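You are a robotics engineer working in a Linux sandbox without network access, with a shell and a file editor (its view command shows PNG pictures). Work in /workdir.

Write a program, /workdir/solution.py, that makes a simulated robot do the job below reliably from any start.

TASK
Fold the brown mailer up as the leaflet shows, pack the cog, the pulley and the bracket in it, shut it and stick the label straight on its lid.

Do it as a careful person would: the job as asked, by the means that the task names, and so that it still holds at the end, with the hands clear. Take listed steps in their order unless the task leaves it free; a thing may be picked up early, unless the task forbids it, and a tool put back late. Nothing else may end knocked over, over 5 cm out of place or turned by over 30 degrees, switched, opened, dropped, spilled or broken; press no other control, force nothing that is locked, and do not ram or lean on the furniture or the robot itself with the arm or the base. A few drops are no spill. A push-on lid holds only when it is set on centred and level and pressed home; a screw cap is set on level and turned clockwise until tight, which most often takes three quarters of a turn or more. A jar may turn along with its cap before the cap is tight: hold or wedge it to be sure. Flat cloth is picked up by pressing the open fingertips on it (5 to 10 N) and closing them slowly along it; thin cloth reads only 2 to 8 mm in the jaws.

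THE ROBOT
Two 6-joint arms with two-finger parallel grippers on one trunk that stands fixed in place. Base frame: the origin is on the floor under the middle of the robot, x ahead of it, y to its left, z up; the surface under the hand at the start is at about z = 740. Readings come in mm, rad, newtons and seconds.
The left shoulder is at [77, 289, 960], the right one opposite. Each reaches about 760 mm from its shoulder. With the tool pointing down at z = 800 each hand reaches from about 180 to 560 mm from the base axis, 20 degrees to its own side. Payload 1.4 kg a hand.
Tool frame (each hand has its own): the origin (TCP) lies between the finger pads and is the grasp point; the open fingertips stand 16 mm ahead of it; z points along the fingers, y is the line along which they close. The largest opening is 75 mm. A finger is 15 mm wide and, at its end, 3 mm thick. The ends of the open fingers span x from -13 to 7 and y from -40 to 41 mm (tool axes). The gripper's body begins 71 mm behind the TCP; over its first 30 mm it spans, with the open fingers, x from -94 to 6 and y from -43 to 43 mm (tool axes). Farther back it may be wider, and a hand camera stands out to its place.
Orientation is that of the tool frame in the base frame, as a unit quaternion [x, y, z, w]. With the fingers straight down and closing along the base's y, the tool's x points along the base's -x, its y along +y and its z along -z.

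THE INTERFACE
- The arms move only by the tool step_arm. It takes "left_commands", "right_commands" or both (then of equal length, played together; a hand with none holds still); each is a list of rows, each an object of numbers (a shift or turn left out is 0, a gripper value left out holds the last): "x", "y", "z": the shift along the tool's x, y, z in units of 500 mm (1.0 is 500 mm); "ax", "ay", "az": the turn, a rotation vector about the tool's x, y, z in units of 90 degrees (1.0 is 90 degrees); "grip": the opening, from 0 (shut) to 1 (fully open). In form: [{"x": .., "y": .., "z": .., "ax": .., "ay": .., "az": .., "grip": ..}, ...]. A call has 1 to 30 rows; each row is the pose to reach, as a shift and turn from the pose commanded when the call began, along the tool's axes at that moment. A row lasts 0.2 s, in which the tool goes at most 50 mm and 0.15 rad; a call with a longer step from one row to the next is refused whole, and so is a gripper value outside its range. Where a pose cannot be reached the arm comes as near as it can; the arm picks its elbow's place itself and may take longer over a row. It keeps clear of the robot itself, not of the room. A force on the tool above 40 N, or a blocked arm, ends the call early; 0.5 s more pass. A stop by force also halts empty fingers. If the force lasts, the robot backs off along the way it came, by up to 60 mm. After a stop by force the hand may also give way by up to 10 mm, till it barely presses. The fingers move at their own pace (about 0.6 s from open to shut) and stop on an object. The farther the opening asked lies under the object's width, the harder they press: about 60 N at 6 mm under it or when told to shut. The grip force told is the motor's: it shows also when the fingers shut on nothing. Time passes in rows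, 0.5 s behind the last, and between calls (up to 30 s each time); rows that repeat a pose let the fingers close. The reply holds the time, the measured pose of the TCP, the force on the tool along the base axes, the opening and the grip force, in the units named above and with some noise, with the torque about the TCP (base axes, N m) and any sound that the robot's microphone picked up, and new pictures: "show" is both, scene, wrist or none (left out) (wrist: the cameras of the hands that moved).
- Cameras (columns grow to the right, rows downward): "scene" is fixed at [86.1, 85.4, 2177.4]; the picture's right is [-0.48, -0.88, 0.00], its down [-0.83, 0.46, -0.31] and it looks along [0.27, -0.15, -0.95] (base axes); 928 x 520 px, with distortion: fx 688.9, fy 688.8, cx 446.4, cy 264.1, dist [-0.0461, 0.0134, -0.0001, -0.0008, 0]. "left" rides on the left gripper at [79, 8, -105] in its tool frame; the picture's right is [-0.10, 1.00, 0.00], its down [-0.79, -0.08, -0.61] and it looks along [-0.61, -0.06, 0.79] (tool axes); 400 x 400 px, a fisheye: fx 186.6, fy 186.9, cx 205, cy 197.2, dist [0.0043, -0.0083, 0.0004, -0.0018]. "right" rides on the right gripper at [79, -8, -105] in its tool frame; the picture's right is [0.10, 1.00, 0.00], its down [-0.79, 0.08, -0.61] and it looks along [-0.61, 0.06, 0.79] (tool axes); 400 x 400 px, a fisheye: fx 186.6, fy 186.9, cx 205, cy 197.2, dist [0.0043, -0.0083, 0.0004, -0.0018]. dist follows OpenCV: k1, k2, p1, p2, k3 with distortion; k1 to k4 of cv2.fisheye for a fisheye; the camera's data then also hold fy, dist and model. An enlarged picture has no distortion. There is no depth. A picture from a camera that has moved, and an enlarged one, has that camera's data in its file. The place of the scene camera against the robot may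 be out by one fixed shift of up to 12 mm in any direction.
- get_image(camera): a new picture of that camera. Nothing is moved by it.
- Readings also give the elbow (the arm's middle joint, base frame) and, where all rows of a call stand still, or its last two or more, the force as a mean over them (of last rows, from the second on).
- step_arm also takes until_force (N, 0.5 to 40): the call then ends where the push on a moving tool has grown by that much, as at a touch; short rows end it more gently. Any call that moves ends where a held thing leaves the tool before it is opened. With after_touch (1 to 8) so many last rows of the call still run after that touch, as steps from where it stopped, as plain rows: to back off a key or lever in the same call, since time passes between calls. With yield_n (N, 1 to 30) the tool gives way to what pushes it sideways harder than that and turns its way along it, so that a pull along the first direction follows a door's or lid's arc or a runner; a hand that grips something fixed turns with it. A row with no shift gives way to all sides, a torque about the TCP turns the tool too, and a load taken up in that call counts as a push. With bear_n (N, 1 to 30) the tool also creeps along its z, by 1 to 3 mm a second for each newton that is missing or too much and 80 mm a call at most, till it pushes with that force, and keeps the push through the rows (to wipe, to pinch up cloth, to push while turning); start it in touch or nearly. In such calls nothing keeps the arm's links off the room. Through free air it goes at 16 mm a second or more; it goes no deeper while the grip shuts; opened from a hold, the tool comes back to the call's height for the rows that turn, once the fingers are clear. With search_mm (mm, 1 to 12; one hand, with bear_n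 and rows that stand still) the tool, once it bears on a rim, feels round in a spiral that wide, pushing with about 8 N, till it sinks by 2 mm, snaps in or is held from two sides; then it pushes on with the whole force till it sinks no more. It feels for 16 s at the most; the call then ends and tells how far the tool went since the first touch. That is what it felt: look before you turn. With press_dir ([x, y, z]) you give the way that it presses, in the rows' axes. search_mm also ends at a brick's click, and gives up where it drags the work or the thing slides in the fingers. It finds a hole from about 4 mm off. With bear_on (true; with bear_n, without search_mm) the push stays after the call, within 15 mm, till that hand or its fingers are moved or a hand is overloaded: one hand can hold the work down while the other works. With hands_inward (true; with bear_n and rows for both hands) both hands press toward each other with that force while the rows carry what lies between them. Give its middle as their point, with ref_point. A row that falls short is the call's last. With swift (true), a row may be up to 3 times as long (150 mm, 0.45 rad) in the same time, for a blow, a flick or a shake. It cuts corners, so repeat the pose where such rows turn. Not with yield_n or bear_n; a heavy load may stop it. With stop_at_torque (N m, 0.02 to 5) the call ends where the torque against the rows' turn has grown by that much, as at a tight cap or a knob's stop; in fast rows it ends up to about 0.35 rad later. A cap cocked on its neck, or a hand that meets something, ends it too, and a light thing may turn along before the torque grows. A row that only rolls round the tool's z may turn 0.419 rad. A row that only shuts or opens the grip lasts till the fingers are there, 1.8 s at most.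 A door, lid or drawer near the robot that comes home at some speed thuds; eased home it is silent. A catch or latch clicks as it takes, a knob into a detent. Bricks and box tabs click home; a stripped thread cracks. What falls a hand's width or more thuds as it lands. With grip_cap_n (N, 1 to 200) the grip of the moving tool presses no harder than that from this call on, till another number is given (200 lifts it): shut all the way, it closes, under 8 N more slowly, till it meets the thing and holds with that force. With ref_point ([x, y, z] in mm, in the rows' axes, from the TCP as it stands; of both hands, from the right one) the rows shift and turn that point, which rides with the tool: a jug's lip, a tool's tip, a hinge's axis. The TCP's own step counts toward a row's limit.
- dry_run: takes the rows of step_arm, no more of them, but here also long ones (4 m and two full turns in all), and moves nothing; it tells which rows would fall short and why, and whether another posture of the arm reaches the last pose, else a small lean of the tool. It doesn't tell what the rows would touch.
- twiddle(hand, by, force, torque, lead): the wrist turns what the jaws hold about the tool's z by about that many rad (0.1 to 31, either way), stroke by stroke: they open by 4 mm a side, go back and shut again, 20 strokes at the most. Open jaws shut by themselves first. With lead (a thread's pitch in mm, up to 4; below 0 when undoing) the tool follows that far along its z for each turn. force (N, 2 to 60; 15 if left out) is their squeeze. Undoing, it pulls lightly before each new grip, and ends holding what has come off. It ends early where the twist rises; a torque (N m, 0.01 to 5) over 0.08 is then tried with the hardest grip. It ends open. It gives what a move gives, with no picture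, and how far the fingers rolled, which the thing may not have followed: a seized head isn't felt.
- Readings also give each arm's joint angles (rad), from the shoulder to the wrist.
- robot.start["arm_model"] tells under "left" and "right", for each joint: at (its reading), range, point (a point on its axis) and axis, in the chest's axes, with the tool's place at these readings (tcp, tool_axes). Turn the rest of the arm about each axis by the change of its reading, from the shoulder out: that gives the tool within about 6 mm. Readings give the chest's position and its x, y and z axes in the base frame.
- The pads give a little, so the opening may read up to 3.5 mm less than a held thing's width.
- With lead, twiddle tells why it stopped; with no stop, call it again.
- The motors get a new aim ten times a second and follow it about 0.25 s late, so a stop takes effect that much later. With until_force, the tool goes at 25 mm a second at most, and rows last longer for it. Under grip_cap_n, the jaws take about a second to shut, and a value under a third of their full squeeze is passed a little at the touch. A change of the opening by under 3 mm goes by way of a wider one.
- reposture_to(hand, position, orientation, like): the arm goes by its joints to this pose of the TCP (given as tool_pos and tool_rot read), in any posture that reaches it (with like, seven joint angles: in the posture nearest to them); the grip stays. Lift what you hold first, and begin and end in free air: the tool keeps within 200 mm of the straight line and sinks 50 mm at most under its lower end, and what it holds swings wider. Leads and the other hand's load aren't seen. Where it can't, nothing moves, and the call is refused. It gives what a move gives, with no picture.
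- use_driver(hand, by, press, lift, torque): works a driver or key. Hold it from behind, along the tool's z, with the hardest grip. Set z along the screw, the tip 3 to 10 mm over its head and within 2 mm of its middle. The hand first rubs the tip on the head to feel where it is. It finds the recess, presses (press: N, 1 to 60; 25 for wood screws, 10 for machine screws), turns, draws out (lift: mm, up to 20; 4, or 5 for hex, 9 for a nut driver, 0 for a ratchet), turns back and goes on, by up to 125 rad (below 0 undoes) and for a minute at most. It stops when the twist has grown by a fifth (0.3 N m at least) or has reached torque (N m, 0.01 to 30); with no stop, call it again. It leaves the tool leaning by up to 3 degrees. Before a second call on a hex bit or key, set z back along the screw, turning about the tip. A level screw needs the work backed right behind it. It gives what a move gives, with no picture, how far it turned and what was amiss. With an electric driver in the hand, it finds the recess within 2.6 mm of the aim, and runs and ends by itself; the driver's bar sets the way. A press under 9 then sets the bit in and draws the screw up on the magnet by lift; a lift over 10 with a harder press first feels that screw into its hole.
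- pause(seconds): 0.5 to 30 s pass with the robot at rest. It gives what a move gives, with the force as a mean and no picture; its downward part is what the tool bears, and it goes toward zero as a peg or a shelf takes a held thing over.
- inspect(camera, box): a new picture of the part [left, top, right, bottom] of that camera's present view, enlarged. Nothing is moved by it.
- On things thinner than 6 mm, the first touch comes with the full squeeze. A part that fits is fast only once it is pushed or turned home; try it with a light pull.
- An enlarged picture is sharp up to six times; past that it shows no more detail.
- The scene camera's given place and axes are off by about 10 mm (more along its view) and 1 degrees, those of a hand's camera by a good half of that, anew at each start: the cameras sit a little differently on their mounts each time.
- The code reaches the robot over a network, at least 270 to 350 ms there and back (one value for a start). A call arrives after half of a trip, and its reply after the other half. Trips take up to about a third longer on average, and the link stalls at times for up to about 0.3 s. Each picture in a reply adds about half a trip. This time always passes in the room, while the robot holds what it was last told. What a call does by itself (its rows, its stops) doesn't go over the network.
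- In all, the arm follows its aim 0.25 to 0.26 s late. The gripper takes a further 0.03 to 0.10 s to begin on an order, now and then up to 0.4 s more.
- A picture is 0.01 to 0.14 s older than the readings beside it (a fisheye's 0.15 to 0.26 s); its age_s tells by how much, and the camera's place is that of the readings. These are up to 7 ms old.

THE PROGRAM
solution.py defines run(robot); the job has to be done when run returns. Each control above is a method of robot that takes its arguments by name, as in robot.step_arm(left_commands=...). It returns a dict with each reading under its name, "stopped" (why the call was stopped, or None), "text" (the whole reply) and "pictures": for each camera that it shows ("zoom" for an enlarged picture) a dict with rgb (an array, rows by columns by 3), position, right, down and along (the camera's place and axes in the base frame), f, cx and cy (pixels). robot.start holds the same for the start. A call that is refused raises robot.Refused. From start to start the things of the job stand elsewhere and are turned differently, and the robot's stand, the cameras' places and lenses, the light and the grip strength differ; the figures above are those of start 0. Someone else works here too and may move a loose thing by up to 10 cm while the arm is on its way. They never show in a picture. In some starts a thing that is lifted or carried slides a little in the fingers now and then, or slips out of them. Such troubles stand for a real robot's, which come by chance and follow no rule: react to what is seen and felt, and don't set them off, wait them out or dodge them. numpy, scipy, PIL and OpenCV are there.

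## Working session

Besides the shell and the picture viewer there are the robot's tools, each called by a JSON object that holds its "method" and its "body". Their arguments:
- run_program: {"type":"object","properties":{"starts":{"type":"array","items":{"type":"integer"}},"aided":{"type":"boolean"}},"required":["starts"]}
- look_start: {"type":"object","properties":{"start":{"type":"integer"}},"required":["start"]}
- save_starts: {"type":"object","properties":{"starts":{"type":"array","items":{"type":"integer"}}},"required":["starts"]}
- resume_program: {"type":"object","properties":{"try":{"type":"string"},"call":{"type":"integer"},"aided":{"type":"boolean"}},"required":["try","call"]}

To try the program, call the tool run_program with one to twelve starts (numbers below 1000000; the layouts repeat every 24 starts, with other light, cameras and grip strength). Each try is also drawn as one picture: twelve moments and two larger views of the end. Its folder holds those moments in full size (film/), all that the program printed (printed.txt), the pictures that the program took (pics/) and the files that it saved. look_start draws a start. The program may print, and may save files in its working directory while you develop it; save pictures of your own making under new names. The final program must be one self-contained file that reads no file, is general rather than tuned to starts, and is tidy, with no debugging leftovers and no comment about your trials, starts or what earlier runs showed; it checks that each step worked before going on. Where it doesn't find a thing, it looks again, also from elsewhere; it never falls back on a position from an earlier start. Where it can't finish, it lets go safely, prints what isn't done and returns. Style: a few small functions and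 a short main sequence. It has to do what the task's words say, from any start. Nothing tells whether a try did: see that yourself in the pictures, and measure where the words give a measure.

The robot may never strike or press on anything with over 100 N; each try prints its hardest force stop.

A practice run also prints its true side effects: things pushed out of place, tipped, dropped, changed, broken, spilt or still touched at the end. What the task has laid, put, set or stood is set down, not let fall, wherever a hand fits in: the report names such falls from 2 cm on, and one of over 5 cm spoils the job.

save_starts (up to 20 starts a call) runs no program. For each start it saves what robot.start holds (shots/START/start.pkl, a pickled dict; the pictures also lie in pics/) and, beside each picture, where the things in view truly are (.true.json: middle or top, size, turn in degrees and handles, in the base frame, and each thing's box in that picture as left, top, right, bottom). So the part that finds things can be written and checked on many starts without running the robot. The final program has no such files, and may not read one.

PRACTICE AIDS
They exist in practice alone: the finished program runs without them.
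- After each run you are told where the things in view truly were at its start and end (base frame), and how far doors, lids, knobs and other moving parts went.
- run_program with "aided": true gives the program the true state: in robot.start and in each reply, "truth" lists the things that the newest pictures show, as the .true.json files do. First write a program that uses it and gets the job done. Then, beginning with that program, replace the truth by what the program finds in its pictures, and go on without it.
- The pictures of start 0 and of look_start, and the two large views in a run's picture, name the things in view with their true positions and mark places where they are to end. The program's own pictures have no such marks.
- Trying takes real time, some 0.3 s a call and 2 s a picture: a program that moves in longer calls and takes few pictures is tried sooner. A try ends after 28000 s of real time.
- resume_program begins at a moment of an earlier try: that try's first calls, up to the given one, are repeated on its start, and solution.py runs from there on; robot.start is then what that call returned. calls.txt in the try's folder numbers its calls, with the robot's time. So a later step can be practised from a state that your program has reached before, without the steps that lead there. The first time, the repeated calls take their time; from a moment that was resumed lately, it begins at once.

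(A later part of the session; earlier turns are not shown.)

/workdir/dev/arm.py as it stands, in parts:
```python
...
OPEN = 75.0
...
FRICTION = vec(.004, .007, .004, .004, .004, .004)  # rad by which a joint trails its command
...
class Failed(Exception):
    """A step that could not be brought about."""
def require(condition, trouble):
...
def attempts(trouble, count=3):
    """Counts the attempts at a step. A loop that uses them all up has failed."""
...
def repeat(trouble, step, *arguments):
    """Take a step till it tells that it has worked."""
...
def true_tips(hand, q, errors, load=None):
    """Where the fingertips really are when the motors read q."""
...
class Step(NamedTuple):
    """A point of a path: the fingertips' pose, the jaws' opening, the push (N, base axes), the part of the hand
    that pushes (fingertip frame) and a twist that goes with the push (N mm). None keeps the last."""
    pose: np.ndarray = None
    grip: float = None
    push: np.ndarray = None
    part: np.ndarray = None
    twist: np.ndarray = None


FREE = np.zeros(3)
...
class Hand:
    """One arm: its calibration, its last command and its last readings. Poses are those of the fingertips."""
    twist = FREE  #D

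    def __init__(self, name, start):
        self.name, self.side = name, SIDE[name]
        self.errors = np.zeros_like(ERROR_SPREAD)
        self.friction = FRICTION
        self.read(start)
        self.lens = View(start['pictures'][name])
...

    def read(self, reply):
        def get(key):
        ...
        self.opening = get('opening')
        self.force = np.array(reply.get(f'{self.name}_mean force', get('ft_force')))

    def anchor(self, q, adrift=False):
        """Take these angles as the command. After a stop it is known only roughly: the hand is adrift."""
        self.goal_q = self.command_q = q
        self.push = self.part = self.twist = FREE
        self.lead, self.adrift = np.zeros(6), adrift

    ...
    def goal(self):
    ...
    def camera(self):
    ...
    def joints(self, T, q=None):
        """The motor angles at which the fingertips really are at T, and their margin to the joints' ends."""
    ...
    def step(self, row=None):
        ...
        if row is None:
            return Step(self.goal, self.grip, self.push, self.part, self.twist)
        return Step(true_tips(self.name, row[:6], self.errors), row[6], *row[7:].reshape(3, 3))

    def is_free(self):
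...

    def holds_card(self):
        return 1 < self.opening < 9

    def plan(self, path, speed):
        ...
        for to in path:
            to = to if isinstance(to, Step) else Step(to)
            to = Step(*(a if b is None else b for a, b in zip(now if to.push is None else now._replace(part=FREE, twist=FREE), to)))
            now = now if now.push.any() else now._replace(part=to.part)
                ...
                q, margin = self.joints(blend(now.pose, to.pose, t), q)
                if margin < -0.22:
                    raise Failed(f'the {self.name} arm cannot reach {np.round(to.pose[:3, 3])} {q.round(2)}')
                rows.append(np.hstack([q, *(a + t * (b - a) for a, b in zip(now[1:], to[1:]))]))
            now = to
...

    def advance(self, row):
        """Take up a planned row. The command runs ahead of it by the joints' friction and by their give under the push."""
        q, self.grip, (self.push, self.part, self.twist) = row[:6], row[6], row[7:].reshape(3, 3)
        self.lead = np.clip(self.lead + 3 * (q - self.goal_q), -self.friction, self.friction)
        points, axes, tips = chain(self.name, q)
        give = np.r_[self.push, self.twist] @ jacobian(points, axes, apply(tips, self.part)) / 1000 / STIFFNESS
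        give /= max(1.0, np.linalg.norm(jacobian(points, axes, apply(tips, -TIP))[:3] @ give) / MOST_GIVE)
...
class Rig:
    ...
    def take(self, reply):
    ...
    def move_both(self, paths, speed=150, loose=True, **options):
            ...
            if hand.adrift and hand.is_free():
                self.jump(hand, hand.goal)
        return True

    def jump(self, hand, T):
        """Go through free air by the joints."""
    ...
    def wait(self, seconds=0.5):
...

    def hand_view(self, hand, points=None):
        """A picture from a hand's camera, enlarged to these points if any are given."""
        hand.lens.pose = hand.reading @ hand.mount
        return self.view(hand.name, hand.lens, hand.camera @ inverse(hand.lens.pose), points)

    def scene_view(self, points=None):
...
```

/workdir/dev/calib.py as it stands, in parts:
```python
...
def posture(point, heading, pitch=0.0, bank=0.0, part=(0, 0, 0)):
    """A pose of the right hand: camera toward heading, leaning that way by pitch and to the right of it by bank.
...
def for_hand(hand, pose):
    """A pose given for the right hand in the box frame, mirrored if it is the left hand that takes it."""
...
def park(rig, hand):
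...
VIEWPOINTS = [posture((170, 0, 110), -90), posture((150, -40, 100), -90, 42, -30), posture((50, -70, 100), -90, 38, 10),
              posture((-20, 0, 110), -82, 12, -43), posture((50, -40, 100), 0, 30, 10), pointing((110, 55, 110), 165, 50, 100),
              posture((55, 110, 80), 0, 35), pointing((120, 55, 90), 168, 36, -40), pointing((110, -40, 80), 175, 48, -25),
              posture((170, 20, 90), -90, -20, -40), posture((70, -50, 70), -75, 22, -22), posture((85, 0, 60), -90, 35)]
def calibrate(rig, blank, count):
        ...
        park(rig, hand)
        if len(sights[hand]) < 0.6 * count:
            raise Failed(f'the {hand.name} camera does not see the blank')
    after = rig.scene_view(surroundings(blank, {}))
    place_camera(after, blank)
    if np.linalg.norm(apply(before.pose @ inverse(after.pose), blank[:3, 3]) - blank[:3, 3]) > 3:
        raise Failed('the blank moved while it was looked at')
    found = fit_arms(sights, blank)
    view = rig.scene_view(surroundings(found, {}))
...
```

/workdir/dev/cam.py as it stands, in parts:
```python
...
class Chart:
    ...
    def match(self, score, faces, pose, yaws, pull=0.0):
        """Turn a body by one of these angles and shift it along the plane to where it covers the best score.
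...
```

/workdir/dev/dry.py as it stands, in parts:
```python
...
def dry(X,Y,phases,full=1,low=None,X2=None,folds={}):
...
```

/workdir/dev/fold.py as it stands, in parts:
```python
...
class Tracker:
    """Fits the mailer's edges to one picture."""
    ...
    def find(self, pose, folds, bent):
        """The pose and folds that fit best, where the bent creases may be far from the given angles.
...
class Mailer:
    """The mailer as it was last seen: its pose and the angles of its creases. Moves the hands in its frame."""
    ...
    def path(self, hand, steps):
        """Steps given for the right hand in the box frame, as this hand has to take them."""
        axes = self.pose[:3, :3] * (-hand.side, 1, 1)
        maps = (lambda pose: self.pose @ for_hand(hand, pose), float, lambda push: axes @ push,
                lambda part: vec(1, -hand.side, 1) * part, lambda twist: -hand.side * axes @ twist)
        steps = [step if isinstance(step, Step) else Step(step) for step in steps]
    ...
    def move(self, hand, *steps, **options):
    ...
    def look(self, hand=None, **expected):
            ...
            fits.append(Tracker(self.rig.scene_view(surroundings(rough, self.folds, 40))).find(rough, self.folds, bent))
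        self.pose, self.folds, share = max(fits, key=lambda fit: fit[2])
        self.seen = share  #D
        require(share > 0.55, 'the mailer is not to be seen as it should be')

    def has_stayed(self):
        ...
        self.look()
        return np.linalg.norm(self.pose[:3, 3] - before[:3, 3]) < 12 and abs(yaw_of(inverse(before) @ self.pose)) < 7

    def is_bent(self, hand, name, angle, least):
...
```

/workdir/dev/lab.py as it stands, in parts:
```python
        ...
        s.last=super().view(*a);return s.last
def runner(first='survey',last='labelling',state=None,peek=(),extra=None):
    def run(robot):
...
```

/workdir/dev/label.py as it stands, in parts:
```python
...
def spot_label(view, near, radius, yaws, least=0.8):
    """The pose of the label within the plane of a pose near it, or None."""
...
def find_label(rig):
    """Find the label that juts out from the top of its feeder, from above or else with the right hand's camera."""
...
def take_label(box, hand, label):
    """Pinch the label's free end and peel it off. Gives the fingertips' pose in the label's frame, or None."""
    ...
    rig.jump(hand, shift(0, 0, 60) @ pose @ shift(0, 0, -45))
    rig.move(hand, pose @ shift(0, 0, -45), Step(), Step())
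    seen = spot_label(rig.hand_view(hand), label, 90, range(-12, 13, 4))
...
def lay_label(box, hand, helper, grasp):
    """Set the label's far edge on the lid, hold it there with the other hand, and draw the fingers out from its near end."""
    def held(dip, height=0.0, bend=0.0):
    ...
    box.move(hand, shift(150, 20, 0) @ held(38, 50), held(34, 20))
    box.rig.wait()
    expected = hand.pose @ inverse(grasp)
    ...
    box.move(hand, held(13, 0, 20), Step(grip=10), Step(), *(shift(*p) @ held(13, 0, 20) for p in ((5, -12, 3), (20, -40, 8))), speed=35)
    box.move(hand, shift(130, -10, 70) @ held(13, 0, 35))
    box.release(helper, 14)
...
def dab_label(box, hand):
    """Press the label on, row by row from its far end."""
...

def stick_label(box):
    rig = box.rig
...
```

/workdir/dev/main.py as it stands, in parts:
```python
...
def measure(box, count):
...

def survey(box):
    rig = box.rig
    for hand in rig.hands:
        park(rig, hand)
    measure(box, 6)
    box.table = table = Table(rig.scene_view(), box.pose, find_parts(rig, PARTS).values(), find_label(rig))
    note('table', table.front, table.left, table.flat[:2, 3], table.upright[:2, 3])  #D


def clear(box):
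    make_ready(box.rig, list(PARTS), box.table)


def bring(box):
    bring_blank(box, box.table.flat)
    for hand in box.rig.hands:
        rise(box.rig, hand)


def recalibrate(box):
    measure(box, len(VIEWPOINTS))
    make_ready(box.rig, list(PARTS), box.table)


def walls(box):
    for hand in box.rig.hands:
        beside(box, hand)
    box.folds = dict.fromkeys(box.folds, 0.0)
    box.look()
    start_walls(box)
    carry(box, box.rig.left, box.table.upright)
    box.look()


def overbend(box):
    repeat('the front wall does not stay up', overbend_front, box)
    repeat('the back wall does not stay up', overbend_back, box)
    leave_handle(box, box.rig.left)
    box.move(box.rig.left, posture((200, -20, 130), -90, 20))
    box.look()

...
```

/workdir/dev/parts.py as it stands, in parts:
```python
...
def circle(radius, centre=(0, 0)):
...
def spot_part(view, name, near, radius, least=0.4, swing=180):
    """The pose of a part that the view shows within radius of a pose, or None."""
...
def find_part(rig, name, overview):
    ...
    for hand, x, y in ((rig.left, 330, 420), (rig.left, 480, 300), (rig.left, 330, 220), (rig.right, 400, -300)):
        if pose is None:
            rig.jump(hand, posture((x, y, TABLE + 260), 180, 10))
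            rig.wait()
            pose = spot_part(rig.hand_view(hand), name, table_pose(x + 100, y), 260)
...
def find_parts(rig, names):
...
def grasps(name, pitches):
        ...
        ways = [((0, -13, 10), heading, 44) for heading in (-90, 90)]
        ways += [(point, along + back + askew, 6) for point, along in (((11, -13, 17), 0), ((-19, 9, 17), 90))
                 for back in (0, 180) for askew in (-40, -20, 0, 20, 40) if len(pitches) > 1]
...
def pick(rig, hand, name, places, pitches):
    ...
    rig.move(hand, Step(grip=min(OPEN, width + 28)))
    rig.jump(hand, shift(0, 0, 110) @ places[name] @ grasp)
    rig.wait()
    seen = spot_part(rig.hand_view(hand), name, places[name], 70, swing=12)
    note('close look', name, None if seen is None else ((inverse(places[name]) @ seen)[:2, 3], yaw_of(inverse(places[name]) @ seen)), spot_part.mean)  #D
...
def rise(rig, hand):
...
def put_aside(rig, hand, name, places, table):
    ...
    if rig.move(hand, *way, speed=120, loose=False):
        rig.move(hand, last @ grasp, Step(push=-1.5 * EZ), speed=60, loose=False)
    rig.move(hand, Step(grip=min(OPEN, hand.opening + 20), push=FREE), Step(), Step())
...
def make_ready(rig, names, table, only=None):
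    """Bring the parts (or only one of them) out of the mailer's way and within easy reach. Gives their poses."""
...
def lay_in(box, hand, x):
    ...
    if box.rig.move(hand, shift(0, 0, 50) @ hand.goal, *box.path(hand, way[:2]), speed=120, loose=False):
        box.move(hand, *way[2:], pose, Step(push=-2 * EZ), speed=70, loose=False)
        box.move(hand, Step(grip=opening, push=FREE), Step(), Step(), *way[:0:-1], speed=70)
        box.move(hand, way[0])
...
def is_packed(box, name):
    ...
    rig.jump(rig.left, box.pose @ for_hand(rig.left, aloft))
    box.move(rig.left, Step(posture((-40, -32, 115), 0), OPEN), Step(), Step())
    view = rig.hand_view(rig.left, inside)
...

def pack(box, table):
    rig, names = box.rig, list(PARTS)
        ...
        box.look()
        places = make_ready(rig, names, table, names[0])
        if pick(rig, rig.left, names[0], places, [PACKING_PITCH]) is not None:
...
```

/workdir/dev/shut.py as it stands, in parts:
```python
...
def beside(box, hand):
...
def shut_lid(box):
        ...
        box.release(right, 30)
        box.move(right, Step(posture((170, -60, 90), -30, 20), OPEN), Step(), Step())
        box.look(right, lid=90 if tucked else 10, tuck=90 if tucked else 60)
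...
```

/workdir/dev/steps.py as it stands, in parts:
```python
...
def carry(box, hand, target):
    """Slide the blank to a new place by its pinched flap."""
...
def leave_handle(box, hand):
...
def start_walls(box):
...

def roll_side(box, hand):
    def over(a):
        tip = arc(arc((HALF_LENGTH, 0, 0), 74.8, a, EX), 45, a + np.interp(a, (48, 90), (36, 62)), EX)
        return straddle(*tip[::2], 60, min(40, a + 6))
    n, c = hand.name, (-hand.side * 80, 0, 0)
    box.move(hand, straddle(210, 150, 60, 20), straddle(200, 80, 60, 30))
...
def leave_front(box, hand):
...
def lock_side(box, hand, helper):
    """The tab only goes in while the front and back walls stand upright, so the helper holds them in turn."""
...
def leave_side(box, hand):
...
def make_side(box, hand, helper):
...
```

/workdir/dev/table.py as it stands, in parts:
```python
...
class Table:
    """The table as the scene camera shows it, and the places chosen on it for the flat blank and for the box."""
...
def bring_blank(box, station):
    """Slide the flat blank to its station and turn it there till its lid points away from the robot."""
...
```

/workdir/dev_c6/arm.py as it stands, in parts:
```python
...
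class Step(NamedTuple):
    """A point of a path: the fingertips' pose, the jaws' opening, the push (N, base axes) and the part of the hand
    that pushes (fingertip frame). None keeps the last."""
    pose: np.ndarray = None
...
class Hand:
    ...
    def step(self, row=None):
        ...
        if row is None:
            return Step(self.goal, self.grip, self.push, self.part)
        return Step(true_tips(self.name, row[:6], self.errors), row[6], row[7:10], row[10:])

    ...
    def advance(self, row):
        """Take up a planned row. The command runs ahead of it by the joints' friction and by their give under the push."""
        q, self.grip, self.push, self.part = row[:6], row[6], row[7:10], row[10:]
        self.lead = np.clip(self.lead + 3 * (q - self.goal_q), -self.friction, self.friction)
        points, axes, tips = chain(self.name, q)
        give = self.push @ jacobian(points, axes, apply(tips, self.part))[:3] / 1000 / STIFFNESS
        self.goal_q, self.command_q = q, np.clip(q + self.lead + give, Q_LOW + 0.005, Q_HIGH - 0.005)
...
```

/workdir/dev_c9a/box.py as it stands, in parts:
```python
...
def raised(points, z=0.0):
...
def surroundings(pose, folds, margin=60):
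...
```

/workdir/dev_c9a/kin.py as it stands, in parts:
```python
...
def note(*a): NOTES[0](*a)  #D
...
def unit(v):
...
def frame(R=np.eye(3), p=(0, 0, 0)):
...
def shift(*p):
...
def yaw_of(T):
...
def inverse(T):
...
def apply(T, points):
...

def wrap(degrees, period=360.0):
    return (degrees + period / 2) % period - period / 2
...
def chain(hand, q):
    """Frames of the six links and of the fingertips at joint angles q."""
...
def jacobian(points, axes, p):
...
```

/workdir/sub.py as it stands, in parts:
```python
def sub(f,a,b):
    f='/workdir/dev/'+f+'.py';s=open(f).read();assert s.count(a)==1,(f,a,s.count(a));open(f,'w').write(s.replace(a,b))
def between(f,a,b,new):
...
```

```bash
cd /workdir; cp -r dev dev_c10a; python - <<'E'
from sub import *
import re
# ---- arm: drop twist, settle, jump fallback
sub('arm','''    """A point of a path: the fingertips' pose, the jaws' opening, the push (N, base axes), the part of the hand
    that pushes (fingertip frame) and a twist that goes with the push (N mm). None keeps the last."""''',
'''    """A point of a path: the fingertips' pose, the jaws' opening, the push (N, base axes) and the part of the hand
    that pushes (fingertip frame). None keeps the last."""''')
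sub('arm','    twist: np.ndarray = None\n','')
sub('arm','    twist = FREE  #D\n','')
sub('arm','        self.friction = FRICTION\n','')
sub('arm','-self.friction, self.friction','-FRICTION, FRICTION')
sub('arm',"        self.force = np.array(reply.get(f'{self.name}_mean force', get('ft_force')))\n","        self.force = np.array(reply.get(f'{self.name}_mean force', get('ft_force')))  #D\n")
sub('arm','self.push = self.part = self.twist = FREE','self.push = self.part = FREE')
sub('arm','self.push, self.part, self.twist)\n        return Step(true_tips(self.name, row[:6], self.errors), row[6], *row[7:].reshape(3, 3))','self.push, self.part)\n        return Step(true_tips(self.name, row[:6], self.errors), row[6], row[7:10], row[10:])')
sub('arm','part=FREE, twist=FREE','part=FREE')
sub('arm','q, self.grip, (self.push, self.part, self.twist) = row[:6], row[6], row[7:].reshape(3, 3)','q, self.grip, self.push, self.part = row[:6], row[6], row[7:10], row[10:]')
sub('arm','np.r_[self.push, self.twist] @ jacobian(points, axes, apply(tips, self.part)) / 1000','self.push @ jacobian(points, axes, apply(tips, self.part))[:3] / 1000')
sub('arm','''                if margin < -0.22:
                    raise Failed(f'the {self.name} arm cannot reach {np.round(to.pose[:3, 3])} {q.round(2)}')
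''','''                require(margin > -0.22, f'the {self.name} arm cannot reach {np.round(to.pose[:3, 3])}')
''')
sub('fold','''lambda push: axes @ push,
                lambda part: vec(1, -hand.side, 1) * part, lambda twist: -hand.side * axes @ twist)''','''lambda push: axes @ push,
                lambda part: vec(1, -hand.side, 1) * part)''')
sub('arm','                self.jump(hand, hand.goal)\n','                self.reposture(hand, hand.goal)\n')
between('arm','    def jump(','    def hand_view','''    def reposture(self, hand, T):
        """Go through free air by the joints. Tells whether the robot found a way."""
        q = max(hand.joints(T, hand.goal_q), hand.joints(T), key=lambda way: round(way[1], 2))[0]
        tcp = chain(hand.name, q)[2] @ frame(p=-TIP)
        try:
            self.take(self.robot.reposture_to(hand=hand.name, position=tcp[:3, 3].tolist(),
                                              orientation=Rot.from_matrix(tcp[:3, :3]).as_quat().tolist(),
                                              like=np.insert(q, 2, 0).tolist()))
        except self.robot.Refused as why:
            note('refused', why)  #D
            return False
        hand.anchor(q)
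        return True

    def jump(self, hand, T):
        """Go through free air, if need be after drawing the hand up and out to its own side."""
        for _ in attempts(f'the {hand.name} arm finds no way'):
            if self.reposture(hand, T):
                return
            self.move(hand, shift(*0.4 * (vec(300, 400 * hand.side, TABLE + 280) - hand.goal[:3, 3])) @ hand.goal)

    def settle(self, hand):
        """Wait till the arm has stopped swinging."""
        for _ in range(8):
            before = hand.reading
            self.take(self.robot.pause(seconds=0.5))
            if np.linalg.norm(hand.reading - before) < 1.5:
                return

''')
sub('arm','''        hand.lens.pose = hand.reading @ hand.mount
''','''        self.settle(hand)
        hand.lens.pose = hand.reading @ hand.mount
''')
for f in ('calib','parts','label'):
    p=f'/workdir/dev/{f}.py';s=open(p).read();s=re.sub(r' *rig\.wait\(\)\n(?=.*hand_view)','',s);open(p,'w').write(s)
sub('label','box.rig.wait()','box.rig.settle(hand)')
sub('label','rig.move(hand, pose @ shift(0, 0, -45), Step(), Step())','rig.move(hand, pose @ shift(0, 0, -45))')
sub('parts','Step(posture((-40, -32, 115), 0), OPEN), Step(), Step())','Step(posture((-40, -32, 115), 0), OPEN))')
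sub('shut','-30, 20), OPEN), Step(), Step())','-30, 20), OPEN))')
sub('label','shift(130, -10, 70) @ held(13, 0, 35))','shift(130, -10, 70) @ held(13, 0, 35), shift(210, -10, 90) @ held(13, 0, 35))')
# ---- pick
sub('parts','''    rig.jump(hand, shift(0, 0, 110) @ places[name] @ grasp)
    seen = spot_part(rig.hand_view(hand), name, places[name], 70, swing=12)
''','''    rig.jump(hand, shift(0, 0, 65) @ places[name] @ grasp @ shift(0, 0, -60))
    seen = spot_part(rig.hand_view(hand, apply(places[name], raised(circle(60), 8))), name, places[name], 70, swing=12)
''')
sub('parts','((-19, 9, 17), 90)','((-19, 7, 17), 90)')
sub('parts','rig.move(hand, last @ grasp, Step(push=-1.5 * EZ), speed=60, loose=False)','rig.move(hand, last @ grasp, Step(push=-1.5 * EZ), speed=25, loose=False)')
sub('parts','''        box.move(hand, *way[2:], pose, Step(push=-2 * EZ), speed=70, loose=False)
''','''        box.move(hand, *way[2:], *(shift(0, 0, z) @ pose for z in (10, 5, 0)), Step(push=-EZ), Step(push=-2 * EZ), speed=70, loose=False)
''')
# ---- look
sub('fold','''        self.pose, self.folds, share = max(fits, key=lambda fit: fit[2])
''','''        for other in self.rig.hands:
            pose, _, share = max(fits, key=lambda fit: fit[2])
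            if share <= 0.55 and other is not hand:
                fits.append(Tracker(self.rig.hand_view(other, surroundings(pose, self.folds, 40))).find(pose, self.folds, bent))
                note('extra look', share, fits[-1][2])  #D
        pose, folds, share = max(fits, key=lambda fit: fit[2])
''')
sub('fold','''        require(share > 0.55, 'the mailer is not to be seen as it should be')
''','''        require(share > (0.42 if is_near(pose, self.pose) else 0.55), 'the mailer is not to be seen as it should be')
        self.pose, self.folds = pose, folds
''')
sub('fold','''        return np.linalg.norm(self.pose[:3, 3] - before[:3, 3]) < 12 and abs(yaw_of(inverse(before) @ self.pose)) < 7
''','''        return is_near(self.pose, before)
''')
sub('kin','''def wrap(''','''def distance(A, B):
    return np.linalg.norm(A[:3, 3] - B[:3, 3])


def is_near(A, B):
    return distance(A, B) < 12 and abs(yaw_of(inverse(A) @ B)) < 7


def wrap(''')
E
grep -n "wait()" dev/{kin,box,cam,arm,calib,fold,parts,table,steps,shut,label,main}.py; grep -n "np.linalg.norm(.*\[:3, 3\] - .*\[:3, 3\])" dev/{arm,calib,fold,parts,table,steps,shut,label,main}.py | cut -c1-170; cat dev/dry.py; cat t47.py
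```

```text
dev/arm.py:134:            length = np.linalg.norm(to.pose[:3, 3] - now.pose[:3, 3]) + 2 * strain
dev/calib.py:105:            if place_camera(view, blank) > 110 and np.linalg.norm(view.pose[:3, 3] - hand.camera[:3, 3]) < 80:
dev/parts.py:104:    if seen is not None and np.linalg.norm(seen[:3, 3] - places[name][:3, 3]) < 20:
dev/parts.py:135:        crowding = sum(max(0, 85 - np.linalg.norm(pose[:3, 3] - other[:3, 3])) for other in others)
dev/parts.py:137:        return np.linalg.norm(pose[:3, 3] - places[name][:3, 3]) / 600 + crowding / 20 - 2 * fit
dev/label.py:71:    if seen is not None and np.linalg.norm(seen[:3, 3] - label[:3, 3]) > 12:
from exp import *
from main import *
import main,inspect
class DryRig(Dry):
    def move_both(self,paths,speed=150,**o):
        fr=[f for f in inspect.stack() if 'dry.py' not in f.filename and 'arm.py' not in f.filename and f.function not in ('move','move_both','press','release')][0]
        self.clicks+=1
        key=f'{fr.function}:{fr.lineno}'
        plans={h:h.plan(p,max(speed,200)) for h,p in paths.items()};n=max(map(len,plans.values()))
        g=(99,);b=(99,);t=(99,);c=(99,);m=9;off=0;lean=0
        for i in range(n):
            for h,p in plans.items(): h.advance(p[((i+1)*len(p)-1)//n]);h.q=h.goal_q;h.opening=h.grip;m=min(m,(h.command_q-Q_LOW).min(),(Q_HIGH-h.command_q).min())
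            off=max(off,*(max(offset(h)[0],offset(h)[1]*345) for h in plans))
            if (i%3 or not self.full) and i<n-1: continue
            ps=[parts(h.name,h.q,h.grip) for h in self.hands];pc=[parts(h.name,h.command_q,h.grip) for h in self.hands]
            if self.low is not None: self.low+=[(key,apply(inverse(self.box.pose),cloud(p)[0])) for p in ps]
            g=min(g,*both_gaps(ps,pc));b=min(b,*map(body_gap,pc));t=min(t,*[table_gap(parts(h.name,h.q,h.grip,h.goal)) for h in self.hands])
            if self.full>1 and self.box.folds.get('check',1): c=min(c,self.box.card_gap(paths))
        w=[f'{k} {v[0]:.0f} {" ".join(v[1:])}' for k,v,l in (('arms',g,5),('body',b,3),('table',t,0),('card',c,3)) if v[0]<l]+([f'margin {m:.2f}'] if m<.028 else [])+([f'offset {off:.0f}'] if off>125 else [])
        if w: self.out.append(key+' '+', '.join(w))
        return True
class DryBox(Mailer):
    card_gap=LabBox.card_gap
    def expect(s,**k): s.folds.update({a.replace('_',' '):v for a,v in k.items()})
    def look(s,*a,**k): s.expect(**k)
    def peek(s,*a,c=0,part=0,**k): s.expect(**k)
    def fine(s,a): pass
def dry(X,Y,phases,full=1,low=None,X2=None,folds={}):
    rig,_,_=restore(DrySpy(),'/workdir/runs/026_start14/state419.pkl');rig.__class__=DryRig
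    for h in rig.hands: h.errors=h.errors*0;park(rig,h)
    rig.out=[];rig.full=full;rig.low=low
    box=rig.box=DryBox(rig);box.pose=table_pose(X,Y,-90);box.folds.update(folds)
    class T: upright=table_pose(X2 or X,Y,-90)
    box.table=T;Hand.holds_card=lambda s:True
    try:
        for p in phases: (getattr(main,p) if isinstance(p,str) else p)(box)
    except Exception: rig.out.append(traceback.format_exc()[-300:])
    return rig.out
import sys; sys.path.insert(0,'/workdir/dev')
from dry import *
from multiprocessing import Pool
NOTES[0]=lambda *a:None
def f(a):
    low=[];o=dry(*a[:2],a[2].split(),1,low)
    if a[2]=='walls':
        P=np.vstack([p[(p[:,2]<82)&(p[:,0]>200)] for k,p in low]);o.append(str([(y,int(P[(P[:,1]>=y)&(P[:,1]<y+25),0].max(initial=0))) for y in range(-200,200,25)]))
    return o
A=[(405,60,'walls overbend right_side right_lock'),(405,100,'overbend right_side right_lock left_side left_lock fold_flaps shut_lid')]
for a,o in zip(A,Pool(2).map(f,A)): print(a[:2],'; '.join(o))
```

```bash
cd /workdir; python - <<'E'
from sub import *
import re
for f in ('arm','calib','parts','label'):
    p=f'/workdir/dev/{f}.py';s=open(p).read()
    s=re.sub(r'np\.linalg\.norm\(([\w.\[\]]+)\[:3, 3\] - ([\w.\[\]]+)\[:3, 3\]\)',r'distance(\1, \2)',s);open(p,'w').write(s)
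sub('arm','''    def holds_card(self):''','''    def faces(self, pose):
        return unit(pose[:3, 3] - self.camera[:3, 3]) @ self.camera[:3, 2] > 0.6

    def holds_card(self):''')
sub('fold','if share <= 0.55 and other is not hand:','if share <= 0.55 and other is not hand and other.faces(pose):')
sub('calib','''        if len(sights[hand]) < 0.6 * count:
            raise Failed(f'the {hand.name} camera does not see the blank')
''','''        require(len(sights[hand]) > 0.6 * count, f'the {hand.name} camera does not see the blank')
''')
sub('calib','''    if np.linalg.norm(apply(before.pose @ inverse(after.pose), blank[:3, 3]) - blank[:3, 3]) > 3:
        raise Failed('the blank moved while it was looked at')
''','''    require(distance(before.pose @ inverse(after.pose) @ blank, blank) < 3, 'the blank moved while it was looked at')
''')
sub('parts','''    if pose is None:
        raise Failed(f'the {name} is nowhere to be seen')
''','''    require(pose is not None, f'the {name} is nowhere to be seen')
''')
between('label','def stick_label',None,'''def check_label(box, hand):
    """See that the label lies straight in its place, from above or else with the hand's camera."""
    place = box.pose @ shift(*LABEL_SPOT)
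    near = apply(place, raised(circle(90)))
    for look in (lambda: box.rig.scene_view(near), lambda: box.rig.hand_view(hand, near)):
        label = spot_label(look(), place, 90, range(-30, 31, 4), 0.7)
        note('on lid', None if label is None else ((inverse(place) @ label)[:2, 3], yaw_of(inverse(place) @ label)), spot_label.mean)  #D
        if label is not None and is_near(label, place):
            return
    raise Failed('the label does not lie straight on the lid')


def stick_label(box):
    rig = box.rig
    for _ in attempts('the label does not come off its feeder'):
        box.look()
        grasp = take_label(box, rig.right, find_label(rig))
        laid = grasp is not None and lay_label(box, rig.right, rig.left, grasp)
        park(rig, rig.right)
        if laid:
            break
    box.look()
    dab_label(box, rig.left)
    box.move(rig.left, posture((60, -20, 130), 0, 25), Step(posture((170, -40, 150), -20, 10), OPEN))
    box.look()
    check_label(box, rig.left)
    park(rig, rig.left)
''')
between('main','def survey',None,'''def survey(box):
    rig = box.rig
    for hand in rig.hands:
        park(rig, hand)
    measure(box, 6)
    box.table = Table(rig.scene_view(), box.pose, find_parts(rig, PARTS).values(), find_label(rig))
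    note('table', box.table.front, box.table.left, box.table.flat[:2, 3], box.table.upright[:2, 3])  #D


def lay_out(box):
    make_ready(box.rig, list(PARTS), box.table)
    bring_blank(box, box.table.flat)
    for hand in box.rig.hands:
        rise(box.rig, hand)
    measure(box, len(VIEWPOINTS))
    make_ready(box.rig, list(PARTS), box.table)


def crease_walls(box):
    for hand in box.rig.hands:
        beside(box, hand)
    box.folds = dict.fromkeys(box.folds, 0.0)
    box.look()
    start_walls(box)
    carry(box, box.rig.left, box.table.upright)
    box.look()


def raise_walls(box):
    repeat('the front wall does not stay up', overbend_front, box)
    repeat('the back wall does not stay up', overbend_back, box)
    leave_handle(box, box.rig.left)
    box.move(box.rig.left, posture((200, -20, 130), -90, 20))
    box.look()


def right_side(box):
    make_side(box, box.rig.right, box.rig.left)
    box.look(front=86, back=88)


def left_side(box):
    make_side(box, box.rig.left, box.rig.right)
    for hand in box.rig.hands:
        rise(box.rig, hand)
    box.look(front=88, back=88)


def let_go(rig):
    """Set down what the hands hold, open them and take them out of the way."""
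    for hand in rig.hands:
        try:
            rig.move(hand, Step(push=FREE), speed=60)
            if hand.opening > hand.grip + 4:
                rig.move(hand, shift(0, 0, min(0, TABLE + 8 - hand.goal[2, 3])) @ hand.goal, speed=40, loose=False, until_force=6)
            rig.move(hand, Step(grip=min(OPEN, hand.opening + 20)), Step(), Step())
            rig.move(hand, hand.goal @ shift(0, 0, -70), speed=60)
            rise(rig, hand)
        except (Failed, rig.robot.Refused) as trouble:
            print(f'The {hand.name} hand stays where it is: {trouble}.')


JOB = (
    (survey, 'finding the things'),
    (lay_out, 'laying the flat mailer ready'),
    (crease_walls, 'creasing the front and back walls'),
    (raise_walls, 'standing them up'),
    (right_side, 'rolling and locking the right wall'),
    (left_side, 'rolling and locking the left wall'),
    (pack, 'packing the cog, the bracket and the pulley'),
    (fold_flaps, 'folding the flaps of the lid'),
    (shut_lid, 'shutting the lid'),
    (stick_label, 'sticking the label on'),
)


def run(robot):
    box = Mailer(Rig(robot))
    for i, (step, _) in enumerate(JOB):
        try:
            step(box)
        except (Failed, robot.Refused) as trouble:
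            let_go(box.rig)
            print(f'Stopped because {trouble}. Not done: {"; ".join(what for _, what in JOB[i:])}.')
            return
    print('The mailer is folded, packed, shut and labelled.')
PHASES = [step for step, _ in JOB]  #D
''')
sub('parts','''def pack(box, table):''','''def pack(box):''')
sub('parts','make_ready(rig, names, table, names[0])','make_ready(rig, names, box.table, names[0])')
sub('steps','''    roll_side(box, hand)
    leave_front(box, helper)
''','''    roll_side(box, hand)
    leave_front(box, helper)
    lock_side(box, hand, helper)
    leave_side(box, hand)
''')
sub('lab',"last='labelling'","last='stick_label'")
E
cat > build.py <<'E'
import re,sys
HEAD='''"""Fold the mailer, pack the cog, the bracket and the pulley, shut the lid and stick the label on."""
import re
from typing import NamedTuple

import cv2
import numpy as np
from scipy.optimize import least_squares
from scipy.spatial.transform import Rotation as Rot
'''
out=[]
for f in 'kin box cam arm calib fold parts table steps shut label main'.split():
    L=[l for l in open(f'/workdir/dev/{f}.py').read().split('\n') if not (l.endswith('#D') or re.match(r'(from|import) ',l) or re.match(r'\s*box\.(peek|expect)\(',l))]
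    out.append('\n'.join(L).strip('\n'))
s=HEAD+'\n'+'\n\n\n'.join(out)+'\n'
open(sys.argv[1] if len(sys.argv)>1 else '/workdir/v/final.py','w').write(s);print(len(s.split('\n')),'lines')
E
python build.py; python -m pyflakes v/final.py 2>&1 | head; grep -n "self.seen = share" -B2 -A3 dev/fold.py; grep -n " c = \|n, c = " dev/steps.py dev/shut.py
```

```text
1899 lines
python3.13: No module named pyflakes
151-                note('extra look', share, fits[-1][2])  #D
152-        pose, folds, share = max(fits, key=lambda fit: fit[2])
153:        self.seen = share  #D
154-        require(share > (0.42 if is_near(pose, self.pose) else 0.55), 'the mailer is not to be seen as it should be')
155-        self.pose, self.folds = pose, folds
156-
dev/steps.py:192:    n, c = hand.name, (-hand.side * 90, 0, 0)
dev/steps.py:215:    n, c = hand.name, (-hand.side * 80, 0, 0)
dev/steps.py:266:    c = (-hand.side * 80, 0, 0)
dev/shut.py:46:    c = (-hand.side * 70, 50, 120)
```

```bash
cd /workdir; sed -i -E 's/^(    (n, )?c = .*hand\.side.*)$/\1  #D/' dev/steps.py dev/shut.py; cat > chk.py <<'E'
"""undefined and unused names in the built file"""
import ast,builtins,sys,symtable,re
src=open('/workdir/v/final.py').read();top=symtable.symtable(src,'f','exec')
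G={s.get_name() for s in top.get_symbols() if s.is_assigned() or s.is_imported() or s.is_namespace()}
def walk(t):
    used={s.get_name() for c in t.get_children() for s in c.get_symbols() if s.is_free()}
    for s in t.get_symbols():
        n=s.get_name()
        if s.is_global() and s.is_referenced() and n not in G and not hasattr(builtins,n): print('undefined',n,'in',t.get_name())
        if t.get_type()=='function' and s.is_local() and not s.is_referenced() and n not in used and n not in('_','self','.0'): print('unused',n,'in',t.get_name())
    for c in t.get_children(): walk(c)
walk(top)
for n in sorted(G|set(re.findall(r'def (\w+)',src))):
    if len(re.findall(r'\b'+n+r'\b',src))<2 and n not in('run',): print('never used',n)
print('long lines',sum(len(l)>125 for l in src.split('\n')))
E
python build.py; python chk.py; cat > t47.py <<'E'
import sys; sys.path.insert(0,'/workdir/dev')
from dry import *
from multiprocessing import Pool
NOTES[0]=lambda *a:None
def peep(box):
    rig=box.rig;box.folds.update({k:90. for k in box.folds if k not in('lid','tuck','left wing','right wing')})
    aloft = posture((150, -50, 160), 0)
    rig.jump(rig.left, box.pose @ for_hand(rig.left, aloft));rig.full=2
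    box.move(rig.left, Step(posture((-40, -32, 115), 0), OPEN))
    box.move(rig.left, aloft);rig.full=1
    dab_label(box,rig.left)
    box.move(rig.left, posture((60, -20, 130), 0, 25), Step(posture((170, -40, 150), -20, 10), OPEN))
def f(a): return dry(*a[:2],[peep if p=='peep' else p for p in a[2].split()],1)
A=[(405,60,'crease_walls raise_walls'),(395,125,'peep'),(440,0,'peep'),(405,100,'right_side left_side fold_flaps')]
for a,o in zip(A,Pool(2).map(f,A)): print(a[:2],'; '.join(o))
E
time python t47.py
```

```text
1895 lines
unused margin in surroundings
unused corners in surroundings
unused pose in cover
unused pose in outline_in
unused frames in outline_in
unused centres in gravity_torques
unused weights in gravity_torques
unused speed in move_both
unused plan in move_both
unused why in reposture
unused names in visible_edges
unused creases in visible_edges
unused sharp in visible_edges
unused blur in climb
unused maps in path
unused radius in circle
unused centre in circle
unused outline in prism
unused overview in find_parts
unused pitches in grasps
unused table in put_aside
unused laid in put_aside
unused swing in put_aside
unused only in make_ready
unused hand in spot
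long lines 32
(405, 60) regrip:16 margin 0.03; tip_over:56 margin 0.03; overbend_front:158 arms 2 f-2 body; overbend_front:158 arms 0 f-3 body; overbend_front:160 arms 2 f-2 body
(395, 125) 
(440, 0) peep:9 margin 0.03
(405, 100) hold_back:253 margin 0.03; leave_back:260 margin 0.03; fold_ear:177 margin 0.03; fold_ear:181 margin 0.03; fold_tuck:38 margin 0.03
real	0m9.245s
user	0m14.168s
sys	0m0.131s
```

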